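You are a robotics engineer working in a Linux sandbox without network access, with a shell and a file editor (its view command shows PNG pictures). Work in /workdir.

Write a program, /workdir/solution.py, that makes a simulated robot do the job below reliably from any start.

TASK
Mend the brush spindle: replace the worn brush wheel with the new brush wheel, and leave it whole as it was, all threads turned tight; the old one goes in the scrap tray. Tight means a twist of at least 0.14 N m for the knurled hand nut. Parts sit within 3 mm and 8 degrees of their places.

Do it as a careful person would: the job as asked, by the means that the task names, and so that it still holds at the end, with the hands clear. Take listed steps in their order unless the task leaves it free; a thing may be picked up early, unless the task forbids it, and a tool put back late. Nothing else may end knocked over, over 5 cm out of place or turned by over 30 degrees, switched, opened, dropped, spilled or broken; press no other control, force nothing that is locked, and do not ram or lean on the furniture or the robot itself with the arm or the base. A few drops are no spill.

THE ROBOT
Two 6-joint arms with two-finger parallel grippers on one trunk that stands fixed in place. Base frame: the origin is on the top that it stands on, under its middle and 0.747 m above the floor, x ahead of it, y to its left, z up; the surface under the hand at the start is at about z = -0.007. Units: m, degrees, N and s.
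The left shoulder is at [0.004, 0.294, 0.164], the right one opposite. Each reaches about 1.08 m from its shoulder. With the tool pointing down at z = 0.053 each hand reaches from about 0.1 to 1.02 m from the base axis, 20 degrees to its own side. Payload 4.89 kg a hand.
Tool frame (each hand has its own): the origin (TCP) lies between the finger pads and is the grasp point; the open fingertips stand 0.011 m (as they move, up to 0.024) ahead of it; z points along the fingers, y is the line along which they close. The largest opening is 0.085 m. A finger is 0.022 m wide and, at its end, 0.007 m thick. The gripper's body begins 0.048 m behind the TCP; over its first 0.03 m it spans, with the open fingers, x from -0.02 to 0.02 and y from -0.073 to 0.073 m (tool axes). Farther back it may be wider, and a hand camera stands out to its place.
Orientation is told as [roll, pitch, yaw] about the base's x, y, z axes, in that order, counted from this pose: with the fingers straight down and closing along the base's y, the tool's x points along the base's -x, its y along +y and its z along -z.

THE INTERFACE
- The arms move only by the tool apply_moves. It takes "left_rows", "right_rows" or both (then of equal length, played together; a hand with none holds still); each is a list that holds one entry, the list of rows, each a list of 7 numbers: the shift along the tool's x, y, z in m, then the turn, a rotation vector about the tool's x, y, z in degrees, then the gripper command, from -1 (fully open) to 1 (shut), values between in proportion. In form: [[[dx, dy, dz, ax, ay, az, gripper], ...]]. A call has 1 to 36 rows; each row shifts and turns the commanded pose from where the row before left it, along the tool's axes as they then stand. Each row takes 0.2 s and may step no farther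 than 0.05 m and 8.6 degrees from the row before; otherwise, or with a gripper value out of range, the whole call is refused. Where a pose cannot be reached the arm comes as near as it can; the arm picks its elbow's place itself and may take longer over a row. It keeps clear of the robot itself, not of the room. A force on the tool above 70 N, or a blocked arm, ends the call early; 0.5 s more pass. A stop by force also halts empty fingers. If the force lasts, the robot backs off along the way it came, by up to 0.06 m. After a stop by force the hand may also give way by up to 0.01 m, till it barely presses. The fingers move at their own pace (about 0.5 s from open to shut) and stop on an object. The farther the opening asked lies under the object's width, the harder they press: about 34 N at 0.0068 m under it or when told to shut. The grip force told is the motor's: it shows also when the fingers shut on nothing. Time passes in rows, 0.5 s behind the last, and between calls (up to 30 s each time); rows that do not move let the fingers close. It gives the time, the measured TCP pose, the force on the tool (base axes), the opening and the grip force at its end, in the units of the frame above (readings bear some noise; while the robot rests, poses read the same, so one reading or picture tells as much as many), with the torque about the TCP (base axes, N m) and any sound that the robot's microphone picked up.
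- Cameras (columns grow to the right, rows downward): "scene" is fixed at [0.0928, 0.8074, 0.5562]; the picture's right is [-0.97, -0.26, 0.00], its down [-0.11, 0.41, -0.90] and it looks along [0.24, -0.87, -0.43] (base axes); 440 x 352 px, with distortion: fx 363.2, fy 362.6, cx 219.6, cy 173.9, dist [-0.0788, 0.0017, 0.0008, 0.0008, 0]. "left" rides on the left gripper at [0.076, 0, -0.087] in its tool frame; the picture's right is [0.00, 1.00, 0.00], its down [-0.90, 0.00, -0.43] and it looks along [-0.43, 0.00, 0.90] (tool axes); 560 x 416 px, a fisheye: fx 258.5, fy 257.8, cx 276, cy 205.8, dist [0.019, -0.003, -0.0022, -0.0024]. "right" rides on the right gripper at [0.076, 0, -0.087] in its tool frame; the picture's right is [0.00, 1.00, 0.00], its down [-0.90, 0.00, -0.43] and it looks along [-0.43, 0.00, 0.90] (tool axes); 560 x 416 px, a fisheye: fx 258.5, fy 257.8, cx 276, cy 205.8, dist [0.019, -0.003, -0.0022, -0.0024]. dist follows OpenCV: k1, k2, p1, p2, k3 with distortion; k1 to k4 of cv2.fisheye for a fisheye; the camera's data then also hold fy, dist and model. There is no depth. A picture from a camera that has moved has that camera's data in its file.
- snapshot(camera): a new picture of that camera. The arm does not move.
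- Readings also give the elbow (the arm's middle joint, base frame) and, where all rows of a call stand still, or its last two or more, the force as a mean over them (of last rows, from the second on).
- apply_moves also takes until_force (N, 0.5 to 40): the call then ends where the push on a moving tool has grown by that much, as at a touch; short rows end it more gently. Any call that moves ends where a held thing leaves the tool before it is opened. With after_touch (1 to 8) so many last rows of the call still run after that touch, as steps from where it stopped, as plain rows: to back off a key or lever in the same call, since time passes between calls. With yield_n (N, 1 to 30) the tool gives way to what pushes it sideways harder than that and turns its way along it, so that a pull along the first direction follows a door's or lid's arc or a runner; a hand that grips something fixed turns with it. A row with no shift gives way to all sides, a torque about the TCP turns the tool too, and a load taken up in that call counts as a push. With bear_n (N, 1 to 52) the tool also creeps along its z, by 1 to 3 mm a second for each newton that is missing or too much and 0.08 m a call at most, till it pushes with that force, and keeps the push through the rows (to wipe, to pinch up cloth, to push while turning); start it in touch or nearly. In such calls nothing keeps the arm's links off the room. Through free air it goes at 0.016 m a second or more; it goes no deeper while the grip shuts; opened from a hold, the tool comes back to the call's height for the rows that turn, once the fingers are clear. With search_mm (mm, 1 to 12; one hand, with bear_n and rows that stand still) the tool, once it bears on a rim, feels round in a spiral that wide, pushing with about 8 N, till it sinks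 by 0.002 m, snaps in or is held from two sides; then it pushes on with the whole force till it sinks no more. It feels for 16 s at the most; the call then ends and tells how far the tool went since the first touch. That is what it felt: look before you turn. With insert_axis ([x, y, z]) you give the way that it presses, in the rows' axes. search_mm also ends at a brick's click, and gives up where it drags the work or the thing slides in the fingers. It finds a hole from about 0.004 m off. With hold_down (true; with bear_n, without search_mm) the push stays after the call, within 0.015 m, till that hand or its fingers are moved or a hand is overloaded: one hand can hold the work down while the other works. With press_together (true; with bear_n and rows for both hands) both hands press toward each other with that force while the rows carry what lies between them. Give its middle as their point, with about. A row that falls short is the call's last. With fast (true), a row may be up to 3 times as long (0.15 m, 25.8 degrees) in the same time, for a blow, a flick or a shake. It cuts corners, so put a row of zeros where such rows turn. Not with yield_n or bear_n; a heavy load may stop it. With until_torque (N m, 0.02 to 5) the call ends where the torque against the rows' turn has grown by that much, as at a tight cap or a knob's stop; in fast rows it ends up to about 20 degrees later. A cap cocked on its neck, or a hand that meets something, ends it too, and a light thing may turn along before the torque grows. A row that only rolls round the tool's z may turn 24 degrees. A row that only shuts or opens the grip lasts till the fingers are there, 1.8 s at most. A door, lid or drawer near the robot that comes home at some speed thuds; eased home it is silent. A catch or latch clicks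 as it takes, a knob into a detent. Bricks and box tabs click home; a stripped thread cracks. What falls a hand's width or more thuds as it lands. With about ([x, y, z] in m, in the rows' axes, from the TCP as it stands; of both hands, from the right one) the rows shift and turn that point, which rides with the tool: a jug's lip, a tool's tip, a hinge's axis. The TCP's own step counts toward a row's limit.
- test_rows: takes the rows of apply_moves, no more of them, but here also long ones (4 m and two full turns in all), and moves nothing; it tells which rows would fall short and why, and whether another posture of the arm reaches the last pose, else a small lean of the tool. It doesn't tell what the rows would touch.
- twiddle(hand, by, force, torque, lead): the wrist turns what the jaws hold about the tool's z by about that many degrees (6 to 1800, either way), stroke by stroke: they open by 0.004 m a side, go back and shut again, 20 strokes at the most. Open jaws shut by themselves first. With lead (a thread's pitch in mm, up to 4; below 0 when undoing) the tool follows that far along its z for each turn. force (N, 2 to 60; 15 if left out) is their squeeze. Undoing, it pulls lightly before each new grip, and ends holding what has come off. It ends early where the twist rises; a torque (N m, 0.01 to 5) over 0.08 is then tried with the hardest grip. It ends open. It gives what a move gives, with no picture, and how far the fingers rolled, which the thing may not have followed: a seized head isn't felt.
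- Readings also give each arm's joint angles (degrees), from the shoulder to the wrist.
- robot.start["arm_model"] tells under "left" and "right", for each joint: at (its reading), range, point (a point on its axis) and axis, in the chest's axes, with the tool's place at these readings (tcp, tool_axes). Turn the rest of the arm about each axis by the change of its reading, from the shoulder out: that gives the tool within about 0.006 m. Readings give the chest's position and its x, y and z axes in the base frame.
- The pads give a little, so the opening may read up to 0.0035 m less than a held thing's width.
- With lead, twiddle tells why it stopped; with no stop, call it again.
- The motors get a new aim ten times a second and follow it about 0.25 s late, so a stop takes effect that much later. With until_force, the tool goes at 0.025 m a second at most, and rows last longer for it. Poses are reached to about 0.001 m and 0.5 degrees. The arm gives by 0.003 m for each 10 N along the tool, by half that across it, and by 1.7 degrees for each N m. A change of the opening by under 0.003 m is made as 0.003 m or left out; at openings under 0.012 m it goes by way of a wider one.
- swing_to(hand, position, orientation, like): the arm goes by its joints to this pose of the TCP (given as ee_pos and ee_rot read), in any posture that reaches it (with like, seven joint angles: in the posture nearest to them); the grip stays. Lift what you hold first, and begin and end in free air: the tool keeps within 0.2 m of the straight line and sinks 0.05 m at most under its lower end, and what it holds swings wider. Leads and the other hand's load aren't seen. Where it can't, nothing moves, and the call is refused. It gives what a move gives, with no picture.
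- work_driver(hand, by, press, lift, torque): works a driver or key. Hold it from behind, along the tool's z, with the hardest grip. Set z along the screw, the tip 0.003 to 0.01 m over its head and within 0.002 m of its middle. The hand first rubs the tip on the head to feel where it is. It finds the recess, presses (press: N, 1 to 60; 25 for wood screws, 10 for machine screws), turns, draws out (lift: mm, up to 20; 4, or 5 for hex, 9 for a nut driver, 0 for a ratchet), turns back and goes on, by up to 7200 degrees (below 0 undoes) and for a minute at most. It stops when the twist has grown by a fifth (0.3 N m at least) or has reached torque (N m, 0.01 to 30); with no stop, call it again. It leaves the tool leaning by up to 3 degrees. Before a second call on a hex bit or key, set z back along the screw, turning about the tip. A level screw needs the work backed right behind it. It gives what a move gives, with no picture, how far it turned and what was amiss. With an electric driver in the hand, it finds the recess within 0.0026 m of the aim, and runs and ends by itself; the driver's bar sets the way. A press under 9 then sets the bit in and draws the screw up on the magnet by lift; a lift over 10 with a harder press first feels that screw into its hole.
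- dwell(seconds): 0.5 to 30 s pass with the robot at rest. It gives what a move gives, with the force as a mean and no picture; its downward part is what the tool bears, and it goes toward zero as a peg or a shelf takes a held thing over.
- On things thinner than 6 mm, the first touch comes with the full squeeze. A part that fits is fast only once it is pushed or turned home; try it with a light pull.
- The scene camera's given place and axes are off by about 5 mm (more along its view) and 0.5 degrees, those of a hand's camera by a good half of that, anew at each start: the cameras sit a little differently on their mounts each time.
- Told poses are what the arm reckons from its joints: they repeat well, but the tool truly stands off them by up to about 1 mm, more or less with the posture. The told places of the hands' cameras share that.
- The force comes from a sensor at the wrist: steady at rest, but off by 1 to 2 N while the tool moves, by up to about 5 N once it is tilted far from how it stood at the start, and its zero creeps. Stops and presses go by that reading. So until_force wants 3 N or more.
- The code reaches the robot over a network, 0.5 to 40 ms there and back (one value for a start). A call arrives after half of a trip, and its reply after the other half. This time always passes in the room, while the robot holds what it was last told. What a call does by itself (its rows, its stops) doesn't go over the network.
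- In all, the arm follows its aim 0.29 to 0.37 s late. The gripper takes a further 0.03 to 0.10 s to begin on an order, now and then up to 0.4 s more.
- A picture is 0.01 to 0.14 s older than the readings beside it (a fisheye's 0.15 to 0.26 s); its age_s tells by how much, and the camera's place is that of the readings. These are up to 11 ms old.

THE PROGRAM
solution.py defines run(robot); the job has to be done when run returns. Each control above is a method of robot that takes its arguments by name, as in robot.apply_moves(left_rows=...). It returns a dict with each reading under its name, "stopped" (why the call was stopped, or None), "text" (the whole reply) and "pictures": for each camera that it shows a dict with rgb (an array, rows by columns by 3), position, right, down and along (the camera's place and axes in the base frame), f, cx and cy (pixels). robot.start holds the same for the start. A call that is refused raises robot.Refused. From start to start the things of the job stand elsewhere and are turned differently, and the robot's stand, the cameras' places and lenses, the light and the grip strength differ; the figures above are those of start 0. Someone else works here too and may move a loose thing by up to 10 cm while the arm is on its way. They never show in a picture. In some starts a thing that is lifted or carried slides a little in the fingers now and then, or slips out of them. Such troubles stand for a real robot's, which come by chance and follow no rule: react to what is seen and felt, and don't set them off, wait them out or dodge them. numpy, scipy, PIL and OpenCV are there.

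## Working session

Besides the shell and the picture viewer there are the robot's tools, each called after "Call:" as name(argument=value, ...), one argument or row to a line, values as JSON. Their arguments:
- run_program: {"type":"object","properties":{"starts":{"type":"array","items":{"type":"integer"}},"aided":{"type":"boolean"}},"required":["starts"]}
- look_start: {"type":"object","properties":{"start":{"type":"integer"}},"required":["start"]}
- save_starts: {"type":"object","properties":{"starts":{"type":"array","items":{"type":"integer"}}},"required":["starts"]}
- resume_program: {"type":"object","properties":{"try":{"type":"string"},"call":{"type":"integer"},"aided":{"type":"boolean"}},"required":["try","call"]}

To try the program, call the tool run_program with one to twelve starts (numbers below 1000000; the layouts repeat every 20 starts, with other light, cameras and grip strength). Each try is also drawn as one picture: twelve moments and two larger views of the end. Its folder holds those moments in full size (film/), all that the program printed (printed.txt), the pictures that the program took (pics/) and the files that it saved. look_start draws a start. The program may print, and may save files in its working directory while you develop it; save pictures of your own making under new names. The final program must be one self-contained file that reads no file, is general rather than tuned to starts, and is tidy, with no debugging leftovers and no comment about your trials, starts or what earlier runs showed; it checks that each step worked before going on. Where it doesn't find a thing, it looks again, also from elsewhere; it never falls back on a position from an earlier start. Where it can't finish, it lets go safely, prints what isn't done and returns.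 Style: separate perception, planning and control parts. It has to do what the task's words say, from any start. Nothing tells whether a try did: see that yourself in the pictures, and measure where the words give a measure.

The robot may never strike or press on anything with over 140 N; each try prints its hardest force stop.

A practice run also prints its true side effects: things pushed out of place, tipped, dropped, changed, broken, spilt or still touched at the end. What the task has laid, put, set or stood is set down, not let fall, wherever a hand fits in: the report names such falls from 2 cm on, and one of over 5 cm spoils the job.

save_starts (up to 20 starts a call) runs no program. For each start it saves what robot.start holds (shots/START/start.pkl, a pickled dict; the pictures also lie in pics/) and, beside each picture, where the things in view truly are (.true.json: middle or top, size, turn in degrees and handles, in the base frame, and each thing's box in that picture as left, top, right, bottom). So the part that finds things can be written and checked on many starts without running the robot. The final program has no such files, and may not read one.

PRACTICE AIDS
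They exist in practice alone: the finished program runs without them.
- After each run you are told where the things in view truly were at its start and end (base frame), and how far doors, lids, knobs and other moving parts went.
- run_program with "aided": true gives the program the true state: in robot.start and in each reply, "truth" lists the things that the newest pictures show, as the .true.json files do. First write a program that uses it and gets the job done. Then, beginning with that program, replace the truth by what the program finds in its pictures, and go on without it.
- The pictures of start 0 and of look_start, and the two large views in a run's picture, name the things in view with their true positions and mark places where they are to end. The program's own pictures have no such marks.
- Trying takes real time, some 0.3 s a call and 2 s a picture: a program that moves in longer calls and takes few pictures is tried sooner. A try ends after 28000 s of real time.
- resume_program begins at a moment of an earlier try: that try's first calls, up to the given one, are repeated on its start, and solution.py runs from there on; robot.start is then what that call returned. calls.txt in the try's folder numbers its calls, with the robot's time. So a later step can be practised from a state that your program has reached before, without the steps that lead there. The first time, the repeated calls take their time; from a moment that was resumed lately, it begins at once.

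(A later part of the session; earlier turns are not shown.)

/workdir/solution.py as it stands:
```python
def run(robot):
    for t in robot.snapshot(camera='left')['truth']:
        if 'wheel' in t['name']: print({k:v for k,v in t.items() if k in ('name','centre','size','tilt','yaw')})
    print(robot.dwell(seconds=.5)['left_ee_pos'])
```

```bash
cd /workdir && cp dev/final_v2.py solution.py && python -m py_compile solution.py && wc -l solution.py && ls runs | tail -30 && ls dev src
```

```text
1702 solution.py
042_start100
042_start101
042_start102
042_start103
042_start92
042_start93
042_start94
042_start95
042_start96
042_start97
042_start98
042_start99
043_start98
044_start98
045_start104
045_start105
045_start106
045_start107
045_start108
045_start109
045_start110
045_start111
045_start112
045_start113
045_start114
045_start115
046_start105
046_start106
047_start106
tmp
dev:
M007.npy
at.sh
build.sh
cal.pkl
cap.png
capo.png
capo.py
capt.py
capv.png
capv.py
data.py
decoy.py
e1.py
e10.py
e11.py
e2.py
e3.py
e4.py
e5.py
e6.py
e7.py
e8.py
e9.py
ed.py
end.py
final.sh
final_v1.py
final_v2.py
hex.pkl
hit.py
hit2.py
holdpic.png
holdpic.py
leaf.py
lg.sh
lib.py
lib2.py
mont.py
parks.py
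pr.sh
reg.py
res.sh
slides.py
src_v1
src_v2
src_v3
src_v4
src_v5
src_v6
stats.py
t1.py
t10.py
t11.py
t12.py
t13.py
t14.py
t15.py
t16.py
t17.py
t18.py
t19.py
t2.py
t20.py
t21.py
t22.py
t23.py
t3.py
t4.py
t5.py
t6.py
t7.py
t8.py
t9.py
tip2.png
tip2.py
tr.sh
wall.png
wall.py
z_cap.py
z_inward.py
z_trials.py

src:
a_head.py
b_see.py
c_plan.py
d_hand.py
e_job.py
z_dev.py
```

```bash
cd /workdir && sed -n 1,420p solution.py
```

```text
"""Replace the worn brush wheel on the brush spindle.

The left hand takes off the end cap, the hand nut, the flange, the buffing wheel and the
spacer and parks them on the table, lays the worn wheel in the scrap tray, and builds the
stack up again with the new wheel. The right arm only moves out of the way.

Lengths are in metres, angles in degrees, places in the base frame unless told otherwise.
The place of a part is the middle of its underside, called its foot.
"""
from contextlib import suppress
from dataclasses import astuple, dataclass, replace
from functools import partial
from itertools import chain, combinations, filterfalse, islice, product

import cv2
import numpy as np
from scipy import ndimage
from scipy.optimize import least_squares
from scipy.spatial.distance import cdist
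from scipy.spatial.transform import Rotation
from scipy.stats import circmean

# =======================================================================================
# The parts and the hand
# =======================================================================================


@dataclass(frozen=True)
class Part:
    name: str
    radius: float          # outermost radius
    height: float
    seat: float            # height of its foot above the table when it is on the spindle
    width: float           # opening of the jaws that hold it
    tips: float            # height of the fingertips above its foot when it is held
    rims: tuple = ()       # (radius, height) of the circles that show on its upper face
    profile: tuple = ()    # (radius, height) of the circles that make its silhouette
    socket: float = 0.0    # radius of a hollow that shows only in its underside
    upright: float = 0.0   # a sighting with less support than this may be of a toppled part
    keyed: bool = False    # a wheel: hexagonal bore, held by its hub
    lean: float = 0.0      # of the hand, to let the pin pass the palm far down the shaft


CAP = Part("end cap", 0.0103, 0.016, 0.1677, 0.0197, 0.0012, socket=0.0053, upright=0.82,
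           profile=((0.0099, 0.0003), (0.0102, 0.0100), (0.0088, 0.0130), (0.0060, 0.0151),
                    (0.0020, 0.0160)))
NUT = Part("hand nut", 0.0175, 0.014, 0.1505, 0.0342, 0.0022, upright=0.7,
           profile=((0.0163, 0.0005), (0.0163, 0.0135)))
FLANGE = Part("clamp flange", 0.0227, 0.009, 0.1408, 0.0448, 0.0010,
              rims=((0.0222, 0.0088), (0.0090, 0.009)))
SPACER = Part("spacer", 0.0155, 0.011, 0.1049, 0.0303, 0.0026,
              rims=((0.0146, 0.011), (0.0090, 0.011)),
              profile=((0.0152, 0.0008), (0.0152, 0.0102), (0.0145, 0.011)))
LOWER_SPACER = replace(SPACER, name="lower spacer", seat=0.069)
BUFFING = Part("buffing wheel", 0.0455, 0.025, 0.1158, 0.0385, 0.0162,
               rims=((0.0190, 0.0246),), keyed=True)
WORN = replace(BUFFING, name="worn brush wheel", seat=0.0799, lean=30.0)
NEW = replace(WORN, name="new brush wheel")

PIN_TOP = 0.1757           # heights above the table
SHAFT_TOP = 0.144          # where the hexagonal shaft ends
THREAD_TOP = 0.1597        # foot of the nut where its thread starts
PITCH = 0.0015
PLATE_SIDES = np.array([0.15, 0.12])                   # of the spindle's stand
PLATE_TOP = 0.016
TRAY_SIDE = 0.14
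TRAY_FLOOR = 0.004
TRAY_RIM = 0.022

FULL_OPENING = 0.085
CAMERA = np.array([0.076, 0.0, -0.087])                # in the tool's frame
ON_CAP = 0.0397            # TCP over the end cap's foot when the shut fingers touch its top
UP = np.array([0.0, 0.0, 1.0])
LEVEL = np.eye(3)[:2]
FINGERS_DOWN = np.diag([-1.0, 1.0, -1.0])


class Trouble(Exception):
    """A step did not work."""


def turn(vector):
    return Rotation.from_rotvec(np.asarray(vector, float), degrees=True).as_matrix()


def turn_between(first, second):
    """Rotation vector, in the first's axes, that leads from one orientation to another."""
    return Rotation.from_matrix(first.T @ second).as_rotvec(degrees=True)


def attitude(yaw=0.0, lean=0.0, roll=0.0):
    """Tool axes as columns. A positive lean brings the camera over the fingertips."""
    return Rotation.from_euler("xyz", [roll, lean, yaw], degrees=True).as_matrix() @ FINGERS_DOWN


def wrap(angle, period=360.0):
    return (angle + period / 2) % period - period / 2


def unit(vectors):
    return vectors / np.maximum(np.linalg.norm(vectors, axis=-1, keepdims=True), 1e-12)


def crossing(lines):
    """The point nearest to some lines, each a point and a direction."""
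    across = [np.eye(3) - np.outer(way, way) for _, way in lines]
    return np.linalg.solve(sum(across), sum(a @ start for a, (start, _) in zip(across, lines)))


def rectangle(sides, yaw):
    """Points along a level rectangle round the origin."""
    steps = np.linspace(-0.5, 0.5, 11)
    points = [(x, y) for x, y in product(steps, steps) if max(abs(x), abs(y)) == 0.5]
    return np.multiply(points, sides) @ turn(yaw * UP).T[:2]


def at_height(place, z):
    return np.array([place[0], place[1], z], float)


def apart(first, second):
    """Level distance between two places."""
    return float(np.hypot(first[0] - second[0], first[1] - second[1]))


def fingertip_reach(opening):
    """How far the fingertips stand ahead of the TCP."""
    return float(np.interp(opening, [0.0, 0.02, 0.03, 0.04, 0.05, 0.06, 0.085],
                           [0.0237, 0.0240, 0.0233, 0.0224, 0.0207, 0.0186, 0.0106]))


# =======================================================================================
# Perception
# =======================================================================================


class View:
    """A picture of the hand's fisheye camera, with a correction for the camera's mount."""

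    def __init__(self, picture, mount=np.zeros(6)):
        self.picture = picture
        self.rgb = cv2.GaussianBlur(np.asarray(picture["rgb"], np.float32), (0, 0), 0.7)
        self.focal = np.array([picture["f"], picture.get("fy", picture["f"])])
        self.middle = np.array([picture["cx"], picture["cy"]])
        self.dist = np.asarray(picture["dist"], float)
        self.remount(mount)
        self.mat_level, self.mat_green = self._mat_colour()

    def _mat_colour(self):
        """Brightness and greenness of the table's mat, the yardstick for other colours."""
        colours = self.rgb[:int(self.middle[1]):4, ::4].reshape(-1, 3)
        red, green, blue = np.log(colours + 6.0).T
        mat = (green > red + 0.05) & (green > blue) & (colours[:, 1] > 40)
        if mat.sum() < 100:
            return 120.0, 0.2
        return np.median(colours[mat].mean(axis=1)), np.median((green - (red + blue) / 2)[mat])

    def remount(self, mount):
        """The mount's error is a shift and a rotation vector in the camera's axes."""
        told = np.column_stack([self.picture[key] for key in ("right", "down", "along")])
        self.position = np.asarray(self.picture["position"]) + told @ mount[:3]
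        self.axes = told @ turn(mount[3:])

    def _bend(self, angle):
        return angle * (1 + sum(k * angle ** (2 * i + 2) for i, k in enumerate(self.dist)))

    def project(self, points):
        local = (np.asarray(points) - self.position) @ self.axes
        off_axis = np.maximum(np.linalg.norm(local[..., :2], axis=-1, keepdims=True), 1e-9)
        angle = np.minimum(np.arctan2(off_axis, local[..., 2:]), 1.4)
        return self.middle + self.focal * local[..., :2] / off_axis * self._bend(angle)

    def ray(self, pixel):
        offset = (np.asarray(pixel) - self.middle) / self.focal
        angles = np.linspace(0, 1.4, 281)
        angle = np.interp(np.linalg.norm(offset), self._bend(angles), angles)
        return self.axes @ np.append(unit(offset) * np.sin(angle), np.cos(angle))

    def sample(self, pixels):
        flat = np.asarray(pixels, np.float32).reshape(-1, pixels.shape[-2], 2)
        colours = cv2.remap(self.rgb, flat, None, cv2.INTER_LINEAR,
                            borderMode=cv2.BORDER_REPLICATE)
        return colours.reshape(pixels.shape[:-1] + (3,))

    def shows(self, pixels):
        """Which pixels lie inside the lens's circle and clear of the open fingers."""
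        across, down = np.moveaxis((pixels - self.middle) / self.focal, -1, 0)
        between_fingers = (np.abs(across) < 0.26) & (down < 0.48)
        return ((np.hypot(across, down) < 1.03) & (pixels[..., 1] > 1)
                & ((down < 0.09) | between_fingers))

    def colours_at(self, points):
        pixels = self.project(points)
        return self.sample(pixels), self.shows(pixels)


def circle(radius, height, count):
    """Points and tangents of a circle round a part's axis."""
    angle = np.linspace(0, 2 * np.pi, count, endpoint=False)
    cos, sin = np.cos(angle), np.sin(angle)
    return (np.column_stack([radius * cos, radius * sin, np.full(count, height)]),
            np.column_stack([-sin, cos, np.zeros(count)]))


def edge_normals(view, points, tangents):
    pixels = view.project(points)
    along = unit(view.project(points + 1e-4 * tangents) - pixels)
    return pixels, np.stack([-along[..., 1], along[..., 0]], axis=-1)


def silhouette(view, points, foot, axes, count):
    """Evenly spaced points, with tangents, round the picture of a convex body's points."""
    pixels = view.project(foot + points @ axes.T)
    hull = cv2.convexHull(pixels.astype(np.float32), returnPoints=False).ravel()
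    loop = np.append(hull, hull[0])
    way = np.append(0.0, np.cumsum(np.linalg.norm(np.diff(pixels[loop], axis=0), axis=1)))
    stops = np.linspace(0.0, way[-1], count, endpoint=False)
    even = np.column_stack([np.interp(stops, way, values) for values in points[loop].T])
    return even, unit(np.roll(even, -1, axis=0) - np.roll(even, 1, axis=0))


def visible_edges(view, part, foot, axes, count=72):
    """Points and tangents, in the part's own axes, of the edges that the view should show."""
    from_above = (view.position - foot) @ axes[:, 2] > part.height / 2
    edges = [circle(radius, height if from_above else part.height - height, count)
             for radius, height in part.rims]
    if part.socket and unit(view.position - foot) @ axes[:, 2] < -0.3:
        edges.append(circle(part.socket, 0.0, count))
    if part.profile:
        rings = np.vstack([circle(*ring, count)[0] for ring in part.profile])
        edges.append(silhouette(view, rings, foot, axes, count))
    return np.vstack([e[0] for e in edges]), np.vstack([e[1] for e in edges])


@dataclass
class Outline:
    """Points on a part's edges and their pixels in one view."""
    view: View
    points: np.ndarray
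    pixels: np.ndarray
    normals: np.ndarray
    weights: np.ndarray = 1.0

    def gaps(self, foot, axes):
        """How far off the pixels, across the edges, the points are with the part in a pose."""
        offsets = self.view.project(foot + self.points @ axes.T) - self.pixels
        return np.sum(offsets * self.normals, axis=1)

    def edge_strength(self, offsets):
        """Change of colour across the outline, and a level that puts dark and bright on a par."""
        outer, inner = (self.view.sample(self.pixels + offsets + side * self.normals)
                        for side in (0.8, -0.8))
        level = np.sqrt(np.mean(outer + inner, axis=-1) / 2 + 15)
        return np.linalg.norm(outer - inner, axis=-1), level

    def shifted_onto_edges(self, radians):
        """The outline, moved as a whole to where it lies best on the picture's edges."""
        reach = min(60, round(radians * self.view.focal[0]))
        steps = np.arange(-reach, reach + 0.5)
        shifts = np.stack(np.meshgrid(steps, steps), axis=-1).reshape(-1, 1, 2)
        change, level = self.edge_strength(shifts)
        best = np.argmax(np.tanh(change / level / 3.0).mean(axis=1))
        return replace(self, pixels=self.pixels + shifts[best])

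    def snapped(self, reach):
        """The outline with each pixel on the strongest edge nearby, weighted by its contrast."""
        steps = np.arange(-reach - 0.25, reach + 0.3, 0.25)
        change, level = self.edge_strength(steps[:, None, None] * self.normals)
        inner = change[1:-1]
        peaks = np.where((inner >= change[:-2]) & (inner >= change[2:]), inner, 0.0)
        best = np.argmax(peaks * np.exp(-0.5 * (steps[1:-1, None] / reach) ** 2), axis=0)
        columns = np.arange(len(self.pixels))
        contrast = peaks[best, columns] / level[best + 1, columns]
        return replace(self, pixels=self.pixels + steps[best + 1, None] * self.normals,
                       weights=np.clip(contrast - 0.4, 0.0, 1.0))


@dataclass
class Sighting:
    foot: np.ndarray
    axes: np.ndarray
    support: float         # share of the outline that lies on edges of the picture


def fit_part(views, part, foot, shifts, reach, axes=None, keep=None):
    """Fit a part's outline to some pictures, searching `reach` metres round `foot`.

    It may move along the directions `shifts`. It stays upright, unless `axes` are given to
    begin with. `keep` picks, from the outline's offsets from the foot, those that nothing hides.
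    """
    shifts = np.asarray(shifts, float)

    def pose(state):
        place = foot + state[:len(shifts)] @ shifts / 1000
        if axes is None:
            return place, np.eye(3)
        tipped = axes @ turn([*state[-2:], 0.0])
        return place + (axes - tipped)[:, 2] * part.height, tipped

    def outlines(state):
        place, tipped = pose(state)
        for view in views:
            points, tangents = visible_edges(view, part, place, tipped)
            if keep is not None:
                kept = keep(points @ tipped.T)
                points, tangents = points[kept], tangents[kept]
            yield Outline(view, points,
                          *edge_normals(view, place + points @ tipped.T, tangents @ tipped.T))

    def misfit(state, targets):
        place, tipped = pose(state)
        return np.concatenate([target.gaps(place, tipped) * target.weights for target in targets]
                              + [0.02 * state])

    state = np.zeros(len(shifts) + 2 * (axes is not None))
    drawn = [outline.shifted_onto_edges(reach / np.linalg.norm(foot - outline.view.position))
             for outline in outlines(state)]
    state = least_squares(misfit, state, args=[drawn]).x
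    for window in (3.0, 2.0, 1.5):
        state = least_squares(misfit, state, loss="cauchy", f_scale=0.6,
                              args=[[outline.snapped(window) for outline in drawn]]).x
        drawn = list(outlines(state))
    support = [np.mean(target.weights * (np.abs(target.gaps(*pose(state))) < 1.1))
               for target in (outline.snapped(2.5) for outline in drawn)]
    return Sighting(*pose(state), float(np.mean(support)))


def rough_corner(view, top):
    """Direction of a corner of the bore in a hub's top, from the ripple of its edge."""
    outward = circle(1.0, 0.0, 72)[0]
    radii = np.arange(0.0065, 0.012, 0.0001)
    colours = view.colours_at(top + radii[:, None, None] * outward)[0]
    face = ndimage.median_filter(colours[-10:].mean(axis=0), (13, 1), mode="wrap")
    unlike = np.linalg.norm(colours - face, axis=-1) / np.linalg.norm(face, axis=-1)
    edge = np.maximum.accumulate(ramp(unlike, 0.1, 0.22)[::-1]).sum(axis=0) * 0.0001
    ripple = np.clip(edge - ndimage.median_filter(edge, 13, mode="wrap"), -0.0007, 0.0007)
    return np.degrees(np.angle(ripple @ (outward[:, 0] + 1j * outward[:, 1]) ** 6)) / 6


def bore_corner(view, wheel, foot):
    """Direction of a corner of a wheel's bore, from the slant of its six flats."""
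    top = fit_part([view], wheel, foot, LEVEL, 0.002).foot + wheel.height * UP
    corner = rough_corner(view, top)
    radii = np.arange(0.007, 0.0096, 0.0002)[:, None, None, None]
    spans = np.linspace(-0.0026, 0.0026, 27)[:, None, None]
    for _ in range(2):
        outward = circle(1.0, 0.0, 6)[0] @ turn((corner + 30) * UP).T
        colours = view.colours_at(top + radii * outward + spans * np.cross(UP, outward))[0]
        across, along = np.gradient(colours, axis=(0, 1))
        squares = (across + 1j * along) ** 2
        flats = squares.sum(axis=(0, 1, 3)) / (np.abs(squares).sum(axis=(0, 1, 3)) + 1e-9)
        slants = np.degrees(np.angle(flats)) / 2
        weights = (np.abs(slants) < 15) / (1.01 - np.abs(flats)) ** 2 + 1e-6
        corner += np.average(slants, weights=weights)
    return corner


def ramp(value, low, high):
    return np.clip((value - low) / (high - low), 0.0, 1.0)


def tint(view, colours, name):
    """How well colours, 0 to 1, match a named surface."""
    red, green, blue = np.moveaxis(np.log(colours + 6.0), -1, 0)
    warm, yellow = red - green, green - blue
    greenness = (yellow - warm) / 2
    light = colours.mean(axis=-1) / view.mat_level
    mat = ramp(greenness / view.mat_green, 0.3, 0.55) * ramp(warm, 0.02, -0.04)
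    grey = (1 - mat) * ramp(warm, 0.35, 0.22) * ramp(yellow, 0.45, 0.3)
    return {
        "mat": mat * ramp(light, 0.3, 0.4),
        "red": ramp(warm, 0.3, 0.55) * ramp(yellow, 0.45, 0.25),
        "rust": ramp(warm, 0.25, 0.45) * ramp(yellow, 0.1, 0.3),
        "wood": ramp(warm + yellow, 0.15, 0.3) * ramp(warm, 0.7, 0.5) * ramp(warm, -0.03, 0.03),
        "brass": ramp(yellow, 0.3, 0.55) * ramp(warm, 0.65, 0.5) * ramp(warm, -0.08, 0.0),
        "pale": grey * ramp(light, 0.45, 0.7),
        "dark": ((1 - mat * ramp(light, 0.2, 0.35)) * ramp(warm, 0.35, 0.22)
                 * ramp(light, 0.9, 0.65)),
        "grey": grey,
    }[name]


# Rings by which a part is known from above: inner and outer radius, height above its foot,
# surface, and whether that surface is wanted (1) or counts against it (below 0).
LOOKS = {
    CAP: ((0.0, 0.009, 0.010, "red", 1), (0.014, 0.020, 0.010, "red", -1)),
    NUT: ((0.007, 0.016, 0.012, "dark", 1), (0.022, 0.028, 0.008, "dark", -0.9)),
    FLANGE: ((0.011, 0.021, 0.009, "pale", 1), (0.026, 0.032, 0.007, "pale", -1)),
    SPACER: ((0.009, 0.015, 0.011, "brass", 1), (0.020, 0.026, 0.008, "brass", -1)),
    BUFFING: ((0.024, 0.043, 0.015, "pale", 1), (0.011, 0.018, 0.025, "wood", 1),
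              (0.051, 0.058, 0.010, "pale", -0.7)),
    WORN: ((0.024, 0.043, 0.015, "grey", 1), (0.011, 0.018, 0.025, "wood", 1),
           (0.024, 0.043, 0.015, "pale", -0.8)),
    NEW: ((0.024, 0.043, 0.015, "rust", 1), (0.011, 0.018, 0.025, "wood", 1),
          (0.051, 0.058, 0.010, "rust", -0.5)),
}
LOOKS[LOWER_SPACER] = LOOKS[SPACER]
WORK_LOW, WORK_HIGH = np.array([-0.05, -0.5]), np.array([0.85, 0.75])


class Grid:
    """Square cells on a level plane."""

    def __init__(self, low, high, step):
        self.step = step
        axes = [np.arange(a, b, step) for a, b in zip(low, high)]
        self.xy = np.stack(np.meshgrid(*axes, indexing="ij"), axis=-1)

    @classmethod
    def around(cls, place, reach, step):
        return cls(place[:2] - reach, place[:2] + reach, step)

    def distance(self, place):
        return np.linalg.norm(self.xy - place[:2], axis=-1)

    def tint(self, view, z, name):
        """The match of each cell with a surface, and which cells the view shows."""
        colours, shown = view.colours_at(np.dstack([self.xy, np.full(self.xy.shape[:2], z)]))
        return (tint(view, colours, name) * shown).astype(np.float32), shown
```

```bash
cd /workdir && sed -n 420,900p solution.py
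```

```text
    def mean_under(self, values, reach, shape):
        """Mean of the values under a shape, given by a test of x and y, laid on each cell."""
        cells = int(reach / self.step) + 1
        kernel = shape(*np.mgrid[-cells:cells + 1, -cells:cells + 1] * self.step)
        return cv2.filter2D(values, -1, kernel / kernel.sum(), borderType=cv2.BORDER_CONSTANT)

    def peaks(self, score, least, count):
        tops = (score == ndimage.maximum_filter(score, int(0.03 / self.step))) & (score > least)
        found = []
        for index in np.argsort(-score[tops]):
            place = self.xy[tops][index]
            if len(found) < count and all(apart(place, other) > 0.015 for _, other in found):
                near = (self.distance(place) < 0.012) & (score > 0.9 * score[tops][index])
                found.append((float(score[tops][index]), self.xy[near].mean(axis=0)))
        return found


def spot_part(view, part, z, grid, count=1):
    """Likely places of a part with its foot at height z, as (score, foot), best first."""
    score = 1.0
    for inner, outer, height, name, wanted in LOOKS[part]:
        share = grid.mean_under(grid.tint(view, z + height, name)[0], outer,
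                                lambda x, y: (np.hypot(x, y) >= inner) & (np.hypot(x, y) <= outer))
        score = score * (share if wanted > 0 else 1 + wanted * share)
    return [(value, at_height(place, z)) for value, place in grid.peaks(score, 0.2, count)]


def colour_match(view, part, foot, axes=np.eye(3)):
    """How well, 0 to 1, the view shows a part's own colours at a place."""
    match = 1.0
    for inner, outer, height, name, wanted in LOOKS[part]:
        if wanted > 0:
            rings = np.array([circle(r, height, 36)[0] for r in np.linspace(inner, outer, 5)])
            colours, shown = view.colours_at(foot + rings @ axes.T)
            match *= np.mean(tint(view, colours, name) * shown)
    return match


def shows_mat(view, part, foot):
    """Whether the view shows the bare mat where a part is supposed to lie."""
    colours, shown = view.colours_at(foot + circle(0.7 * part.radius, part.height, 36)[0])
    return np.mean(tint(view, colours, "mat") * shown) > 0.85


def locate_part(view, part, place, heights, reach=0.12, shifts=LEVEL):
    """An upright part near a place, with its foot at one of the heights, or None.

    It is known by its colours and by its outline.
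    """
    grid = Grid.around(place, reach + part.radius + 0.015, 0.001)
    starts = [at_height(place, z) for z in heights]
    starts += [foot for z in heights for _, foot in spot_part(view, part, z, grid, 3)
               if apart(foot, place) < reach]
    fits = [fit_part([view], part, foot, shifts, 0.004) for foot in starts]
    return max((seen for seen in fits
                if seen.support > 0.52 and colour_match(view, part, seen.foot) > 0.25),
               key=lambda seen: seen.support - 0.1 * (apart(seen.foot, place) > 0.002),
               default=None)


def wrong_way_up(view, part, seen):
    """Whether the view shows a part's dark socket where the sighting has its closed top."""
    if not part.socket or unit(view.position - seen.foot) @ seen.axes[:, 2] < 0.3:
        return False
    top = np.array([circle(share * part.radius, 0.8 * part.height, 24)[0]
                    for share in np.linspace(0.1, 0.7, 7)])
    colours = view.colours_at(seen.foot + top @ seen.axes.T)[0]
    dim, bright = np.percentile(colours.max(axis=-1), [15, 85])
    return dim < 0.45 * bright


def locate_tipped(views, part, place):
    """A part near a place, however it lies, from views of several sides; or None."""
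    grid = Grid.around(place, 0.05 + part.radius, 0.001)
    lines = [(view.position, unit(foot + part.height * UP - view.position))
             for view in views for _, foot in spot_part(view, part, place[2], grid)]
    if len(lines) < 2:
        return None
    top, fits = crossing(lines), []
    leans = (25, 50) if part.keyed else (30, 60, 90)
    for lean, yaw in [(0, 0), (180 * bool(part.socket), 0), *product(leans, range(0, 360, 20))]:
        axes = attitude(yaw, lean) @ FINGERS_DOWN
        foot = top - (axes[:, 2] + UP) * part.height / 2
        fits.append(fit_part(views, part, foot, np.eye(3), 0.4 * part.width, axes))
    seen = max(fits, key=lambda fit: fit.support - any(wrong_way_up(v, part, fit) for v in views))
    seen = fit_part(views, part, seen.foot, np.eye(3), 0.001, seen.axes)
    match = np.mean([colour_match(view, part, seen.foot, seen.axes) for view in views])
    near = apart(seen.foot, place) < 0.05 and -0.006 < seen.foot[2] - place[2] < 0.05
    return seen if near and seen.support > 0.68 and match > 0.6 else None


def sight_held_part(view, part, foot, yaw):
    """A part between the fingers, which hide its sides and leave it free only along their width."""
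    along, across, _ = turn(yaw * UP).T
    return fit_part([view], part, foot, [along], 0.004,
                    keep=lambda offsets: np.abs(offsets @ across) < 0.4 * part.width)


def likely_places(views, part, table):
    """Places on the table where the views agree that a part lies, best first."""
    grid = Grid(WORK_LOW, WORK_HIGH, 0.0025)
    spots = [spot for view in views for spot in spot_part(view, part, table, grid, 5)]
    votes = []
    for _, foot in spots:
        scores, feet = zip(*(spot for spot in spots if apart(foot, spot[1]) < 0.012))
        votes.append((sum(scores), np.median(feet, axis=0)))
    places = []
    for vote, foot in sorted(votes, key=lambda v: -v[0]):
        if vote > 0.6 and all(apart(foot, other) > 0.025 for other in places):
            places.append(foot)
    return places


def find_spindle(views):
    """Foot of the end cap: the red knob on a pale wheel on which the sight lines agree."""
    rough = CAP.seat
    grid = Grid(WORK_LOW, WORK_HIGH, 0.002)
    lines = [(view, unit(foot + 0.01 * UP - view.position))
             for view in views for _, foot in spot_part(view, CAP, rough, grid, 4)]
    wheel = circle(0.036, BUFFING.seat + 0.015 - CAP.seat - 0.01, 24)[0]
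    best, found = 0.9, None
    for pair in combinations(lines, 2):
        if np.linalg.norm(np.cross(pair[0][1], pair[1][1])) < 0.1:
            continue
        point = crossing([(view.position, ray) for view, ray in pair])
        if abs(point[2] - 0.01 - rough) > 0.04:
            continue
        score = sum(tint(view, view.colours_at(point + wheel)[0], "pale").mean()
                    for view, ray in lines
                    if np.linalg.norm(np.cross(ray, point - view.position)) < 0.006)
        if score > best:
            best, found = score, point - 0.01 * UP
    return found


def plate_yaw(views, spindle):
    """Direction of the long sides of the stand's plate, which is a darker green than the mat."""
    def brightness(yaw, margin):
        points = spindle + rectangle(PLATE_SIDES + 2 * margin, yaw) + PLATE_TOP * UP
        colours = [view.colours_at(points)[0] for view in views]
        return np.max([tint(view, seen, "mat") * seen.mean(axis=-1) / view.mat_level
                       for view, seen in zip(views, colours)], axis=0).mean()

    return max(range(0, 180, 2), key=lambda yaw: brightness(yaw, 0.006) - brightness(yaw, -0.004))


def find_tray(views, table):
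    """Middle of the scrap tray's floor and the direction of a side, or None."""
    grid = Grid(WORK_LOW, WORK_HIGH, 0.003)
    orange = np.max([grid.tint(view, table + 0.015, "rust")[0] for view in views], axis=0)
    half = TRAY_SIDE / 2
    best, found = 0.4, None
    for yaw in range(0, 90, 5):
        cos, sin = np.cos(np.radians(yaw)), np.sin(np.radians(yaw))

        def frame(middle, width):
            return grid.mean_under(orange, 0.125, lambda x, y: np.abs(np.maximum(
                np.abs(x * cos + y * sin), np.abs(y * cos - x * sin)) - middle) < width / 2)

        for score, place in grid.peaks(frame(half - 0.009, 0.018) - frame(half + 0.008, 0.014),
                                       best, 1):
            best, found = score, (at_height(place, table + TRAY_FLOOR), yaw)
    return found


def bare_table(views, table):
    """A grid, and the cells of it in which some view shows the table's mat."""
    grid = Grid(WORK_LOW, WORK_HIGH, 0.005)
    bare = np.max([grid.tint(view, table, "mat")[0] for view in views], axis=0) > 0.5
    labels, _ = ndimage.label(ndimage.binary_opening(ndimage.median_filter(bare, 3)))
    sizes = np.bincount(labels.ravel(), minlength=2)
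    return grid, labels == 1 + np.argmax(sizes[1:])


def calibrate(views, foot, height_known=False):
    """The error of the camera's mount and the end cap's foot, from views all round it."""
    freedom = np.array([0.001, 0.001, 0.0 if height_known else 0.001])
    spread = np.array([0.005] * 3 + [0.6] * 3)
    mount = np.zeros(6)
    middle = 0.008 * UP
    for by_outline in (False, True):
        sights = []
        for view in views:
            view.remount(mount)
            if by_outline:
                across = np.linalg.svd((foot - view.position)[None])[2][1:]
                seen = locate_part(view, CAP, foot, [foot[2]], 0.008, across)
                places = [seen.foot] if seen else []
            else:
                spots = spot_part(view, CAP, foot[2], Grid.around(foot, 0.06, 0.001))
                places = [place for _, place in spots]
            sights += [(view, view.project(place + middle)) for place in places]
        if len(sights) < 5:
            raise Trouble("the end cap was not seen from enough sides")

        def misses(state):
            rows = [0.3 * state[:6]]
            for view, pixel in sights:
                view.remount(state[:6] * spread)
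                aim = foot + middle + state[6:] * freedom - view.position
                rows.append(np.cross(view.ray(pixel), aim) / 0.0003)
            return np.concatenate(rows)

        result = least_squares(misses, np.zeros(9), loss="soft_l1")
        mount, foot = result.x[:6] * spread, foot + result.x[6:] * freedom
    if np.median(np.linalg.norm(result.fun[6:].reshape(-1, 3), axis=1)) > 2.0:
        raise Trouble("the views of the end cap do not agree")
    return mount, foot


# =======================================================================================
# Planning
# =======================================================================================

SHOULDER = np.array([0.06, 0.42, 0.164])       # on the left arm's first axis
WRIST_OFFSET = 0.134
ROLL_LIMIT = 165.0
RIGHT_PARK = np.array([0.30, -0.22, 0.66])
OPEN_AIR = np.array([0.42, 0.15, 0.0])         # above it the hand turns clear of the robot
# The robot's own fixed parts as columns: x, y, radius and top.
BODY = ((0.06, 0.42, 0.075, 0.25), (0.02, 0.0, 0.08, 1.2),
        (0.06, -0.42, 0.075, 0.25), (0.025, -0.285, 0.075, 0.7))
LEANS = (0.0, 30.0, -30.0)
LEAN_RANGE = (-30.0, 55.0)                     # within it camera and wrist clear the table
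CLEAR = 0.012              # with less clearance than this the hand feels its way
ROOMY = 0.03               # more clearance than this is of no further use
FREE_AHEAD = 0.5           # no wall stands nearer to the robot than this
OVERHANG = 0.03            # clutter may stand out this far over the mat that shows beside it


@dataclass(frozen=True)
class Pose:
    tcp: np.ndarray
    yaw: float = 0.0
    lean: float = 0.0

    @property
    def axes(self):
        return attitude(self.yaw, self.lean)

    @property
    def camera(self):
        return self.tcp + self.axes @ CAMERA

    def shifted(self, shift):
        return replace(self, tcp=self.tcp + shift)

    def at(self, z):
        return replace(self, tcp=at_height(self.tcp, z))

    def raised(self, z):
        """The pose at height z, or as near under it as the arm reaches."""
        pose, least = self.at(z), min(self.wrist()[2], 0.008) - 1e-6
        while pose.tcp[2] > self.tcp[2] + 0.005 and pose.wrist()[2] < least:
            pose = pose.shifted(-0.005 * UP)
        return pose

    def toward(self, other, share):
        return Pose(*(a + share * (b - a) for a, b in zip(astuple(self), astuple(other))))

    def way_to(self, other):
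        count = 3 + int(apart(self.tcp, other.tcp) / 0.025
                        + np.hypot(other.yaw - self.yaw, 2 * (other.lean - self.lean)) / 25)
        return [self.toward(other, share) for share in np.linspace(0, 1, count)]

    def wrist(self):
        """The wrist's joints and the forearm's end; the last joint's angle; the arm's leeway."""
        axes = self.axes
        centre = self.tcp - 0.242 * axes[:, 2]
        out = centre - SHOULDER
        heading = (np.arctan2(out[1], out[0])
                   + np.arcsin(min(1.0, WRIST_OFFSET / apart(centre, SHOULDER))))
        ahead = np.array([np.cos(heading), np.sin(heading), 0.0])
        side = np.cross(UP, ahead)
        link = unit(np.cross(axes[:, 2], side))
        middle = centre - 0.1 * link
        roll = np.degrees(np.arctan2(-link @ axes[:, 1], -link @ axes[:, 0]))
        room = min((point - SHOULDER) @ ahead for point in (middle, self.tcp)) - 0.125
        first = middle + 0.127 * side
        reach_left = 0.80 - np.linalg.norm(first - SHOULDER)
        joints = np.array([centre, middle, first, first + 0.019 * (ahead - UP)])
        return joints, roll, min(room, reach_left)

    def in_range(self):
        """Whether the last joint has some way left to both sides."""
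        return abs(self.wrist()[1]) < ROLL_LIMIT - 15

    def unwound(self):
        """The same pose with the yaw that keeps the last joint inside its range."""
        joints, roll, _ = self.wrist()
        side = joints[2] - joints[1]
        natural = roll + np.degrees(np.arctan2(-side[0], side[1]))
        return replace(self, yaw=natural + wrap(self.yaw - natural))

    def rolled_to(self, roll):
        """The upright pose at this place in which the last joint stands at the given angle."""
        upright = Pose(self.tcp).unwound()
        return replace(upright, yaw=upright.yaw + roll - upright.wrist()[1])

    def balls(self, opening):
        """The hand and wrist as balls: x, y, z and radius."""
        half = opening / 2
        hand = np.array([(0, side * y, z, radius) for side in (-1, 1) for y, z, radius in
                         ((half + 0.004, 0.011, 0.012), (half + 0.011, -0.018, 0.018),
                          (0.046, -0.058, 0.028))]
                        + [(0, 0, -0.09, 0.04), (0, 0, -0.16, 0.045), (0.076, 0, -0.1, 0.028)])
        hand[:, :3] = self.tcp + hand[:, :3] @ self.axes.T
        return np.vstack([hand, np.column_stack([self.wrist()[0], np.full(4, 0.058)])])


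def tilt_toward(part, axis, yaw):
    """How far a part is tipped along a direction. One without a socket may lie either way up."""
    along, _, up = axis @ turn(yaw * UP)
    tilt = np.degrees(np.arctan2(along, up))
    return wrap(tilt + 20) - 20 if part.socket else wrap(tilt, 180.0)


@dataclass(frozen=True)
class Hold:
    """How a part sits between the fingers."""
    part: Part
    foot: np.ndarray       # in the tool's frame
    lean: float            # lean of the hand at which the part is upright
    corner: float = 0.0    # direction of a corner of its bore, counted from the hand's yaw

    @classmethod
    def planned(cls, part, lean=None):
        lean = part.lean if lean is None else lean
        sin, cos = np.sin(np.radians(lean)), np.cos(np.radians(lean))
        tcp = np.array([0.0102 * sin, 0.0,
                        part.tips + fingertip_reach(part.width) * cos + 0.011 * abs(sin)])
        return cls(part, -attitude(0.0, lean).T @ tcp, lean)

    @classmethod
    def tipped(cls, part, tilt, lean):
        """For a tipped part that is gripped at a lean and righted as far as the hand can."""
        final = float(np.clip(lean - tilt, *LEAN_RANGE))
        middle = cls.planned(part, (lean + final) / 2).middle
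        return cls(part, middle - attitude(0.0, final)[2] * part.height / 2, final)

    @property
    def middle(self):
        return self.foot + attitude(0.0, self.lean)[2] * self.part.height / 2

    def pose(self, foot, yaw):
        """The hand's pose with the part upright at `foot`."""
        return Pose(foot - attitude(yaw, self.lean) @ self.foot, yaw, self.lean)

    def foot_at(self, pose):
        return pose.tcp + pose.axes @ self.foot


class Bench:
    """What stands where, and the poses and ways that this leaves free."""

    def __init__(self, spindle, plate_yaw):
        self.spindle = spindle                 # where its axis meets the table
        self.plate_yaw = plate_yaw
        self.stack = {part: part.seat          # heights of the parts that are on it
                      for part in (LOWER_SPACER, WORN, SPACER, BUFFING, FLANGE, NUT, CAP)}
        self.loose = {}                        # feet of the parts that lie about
        self.corners = {}                      # of the wheels' bores, as they first sat
        self.tray = None
        self.clutter = np.empty((0, 4))
        self.bare = np.empty((0, 2))

    @property
    def table(self):
        return self.spindle[2]

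    @property
    def shaft_corner(self):
        """Direction of a corner of the hexagonal shaft."""
        return circmean(list(self.corners.values()), high=60.0)

    def seat(self, part):
        return self.spindle + part.seat * UP

    def above_pin(self, part):
        """Where a part is clear of the pin; a wheel even with a spacer clinging under it."""
        return self.spindle + (PIN_TOP + 0.013 + SPACER.height * part.keyed) * UP

    def forget(self, part):
        self.stack.pop(part, None)
        self.loose.pop(part, None)

    def put(self, part, foot):
        self.forget(part)
        if apart(foot, self.spindle) < 0.01:
            self.stack[part] = foot[2] - self.table
        else:
            self.loose[part] = foot

    def is_taken(self, place):
        """Whether the stack, clutter or a known part is at a place."""
        tall = self.clutter[self.clutter[:, 3] > self.table + 0.04]
        return (apart(place, self.spindle) < WORN.radius
                or any(apart(place, column) < 0.011 for column in tall)
                or any(apart(place, foot) < part.radius for part, foot in self.loose.items()))

    def far_out(self, places):
        """How far places lie in the zone where a wall, which can look like the mat, may stand."""
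        ahead = places[..., 0] + 0.3 * np.abs(places[..., 1] - self.spindle[1])
        return np.maximum(ahead - max(self.spindle[0] + 0.22, FREE_AHEAD), 0.0)

    def in_tray(self, place, margin=0.0):
        middle, yaw = self.tray
        return np.abs((place - middle) @ turn(yaw * UP)[:, :2]).max() < TRAY_SIDE / 2 - margin

    def levels(self, part, place):
        """The heights at which a part may lie near a place."""
        heights = [TRAY_FLOOR if self.in_tray(place) else 0.0]
        if apart(place, self.spindle) < np.hypot(*PLATE_SIDES) / 2:
            heights.append(PLATE_TOP)
        if part.keyed:
            heights.append(heights[0] + SPACER.height)
        return self.table + np.array(heights)

    def spindle_levels(self, part):
        """The heights at which a part may rest on the spindle."""
        if part is NUT:
            heights = [self.stack.get(part, part.seat), THREAD_TOP]
        else:
            heights = [part.seat] + [SHAFT_TOP] * (part.seat < SHAFT_TOP - 0.01)
        return self.table + np.array(heights)

    def stands_on_spacer(self, wheel):
        foot = self.loose.get(wheel)
        return foot is not None and abs(foot[2] - self.table - SPACER.height) < 0.002

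    def map_clutter(self, grid, bare):
        """Whatever hides the mat and is no part of the job is taken to be steep and tall."""
        for x, y, radius, _ in self.things():
            bare = bare | (grid.distance(np.array([x, y])) < radius + 0.012)
        depth = ndimage.distance_transform_edt(~bare) * grid.step
        cells = np.dstack([grid.xy, np.full(depth.shape, 0.005),
                           self.table + np.minimum(0.27, 3.5 * depth)])[::3, ::3]
        self.clutter = cells[~bare[::3, ::3]]
        self.bare = grid.xy[::4, ::4][bare[::4, ::4]]

    def things(self, ignored=()):
        """The things of the job as columns. "spindle", "tray" and parts can be ignored."""
        columns = [(*foot[:2], part.radius, foot[2] + part.height)
                   for part, foot in self.loose.items() if part not in ignored]
        if "spindle" not in ignored:
            tiers = [(PLATE_SIDES[1] / 2, PLATE_TOP), (WORN.radius, WORN.seat), (0.01, PIN_TOP)]
            tiers += [(part.radius, foot + part.height) for part, foot in self.stack.items()]
            columns += [(*self.spindle[:2], radius, self.table + top) for radius, top in tiers]
            columns += [(x, y, 0.012, self.table + PLATE_TOP) for x, y, _ in
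                        self.spindle + rectangle(PLATE_SIDES - 0.024, self.plate_yaw)]
        if self.tray is not None and "tray" not in ignored:
            middle, yaw = self.tray
            columns.append((*middle[:2], TRAY_SIDE / 2, self.table + TRAY_FLOOR))
            columns += [(x, y, 0.003, self.table + TRAY_RIM)
                        for x, y, _ in middle + rectangle(TRAY_SIDE, yaw)]
        return np.reshape(columns, (-1, 4))

    def clearance(self, pose, opening, hold=None, ignored=()):
        """Least distance of the hand, and of what it holds, from anything else."""
        balls = pose.balls(opening)
        if hold is not None:
            rim = hold.foot_at(pose) + circle(hold.part.radius - 0.008,
                                              0.008 - SPACER.height * hold.part.keyed, 8)[0]
            balls = np.vstack([balls, np.column_stack([rim, np.full(8, 0.008)])])
        columns = np.vstack([BODY, self.clutter, self.things(ignored)])
        beside = cdist(balls[:, :2], columns[:, :2]) - columns[:, 2]
        above = balls[:, 2:3] - columns[:, 3]
        gaps = np.hypot(np.maximum(beside, 0), np.maximum(above, 0)) - balls[:, 3:]
        sunk = np.minimum(gaps.min(axis=1), 0.0).sum()
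        return min(gaps.min() + sunk, pose.wrist()[2], ROOMY)

    def by_room(self, poses, part, liked=0.0, ignored=(), least=-0.01):
        """The poses round a part that are free from above: the roomiest first, then by yaw."""
        room = partial(self.clearance, opening=part.width + 0.02, ignored=(part, *ignored))
        rated = [([room(pose), room(pose.shifted(0.03 * UP))], pose)
                 for pose in map(Pose.unwound, poses) if pose.in_range()]
        rated.sort(key=lambda r: 4e-5 * abs(wrap(r[1].yaw - liked)) - np.mean(r[0]))
        return [pose for clearances, pose in rated if min(clearances) > least]

    def grips(self, hold, foot, liked=0.0, yaws=range(-180, 180, 15), **options):
```

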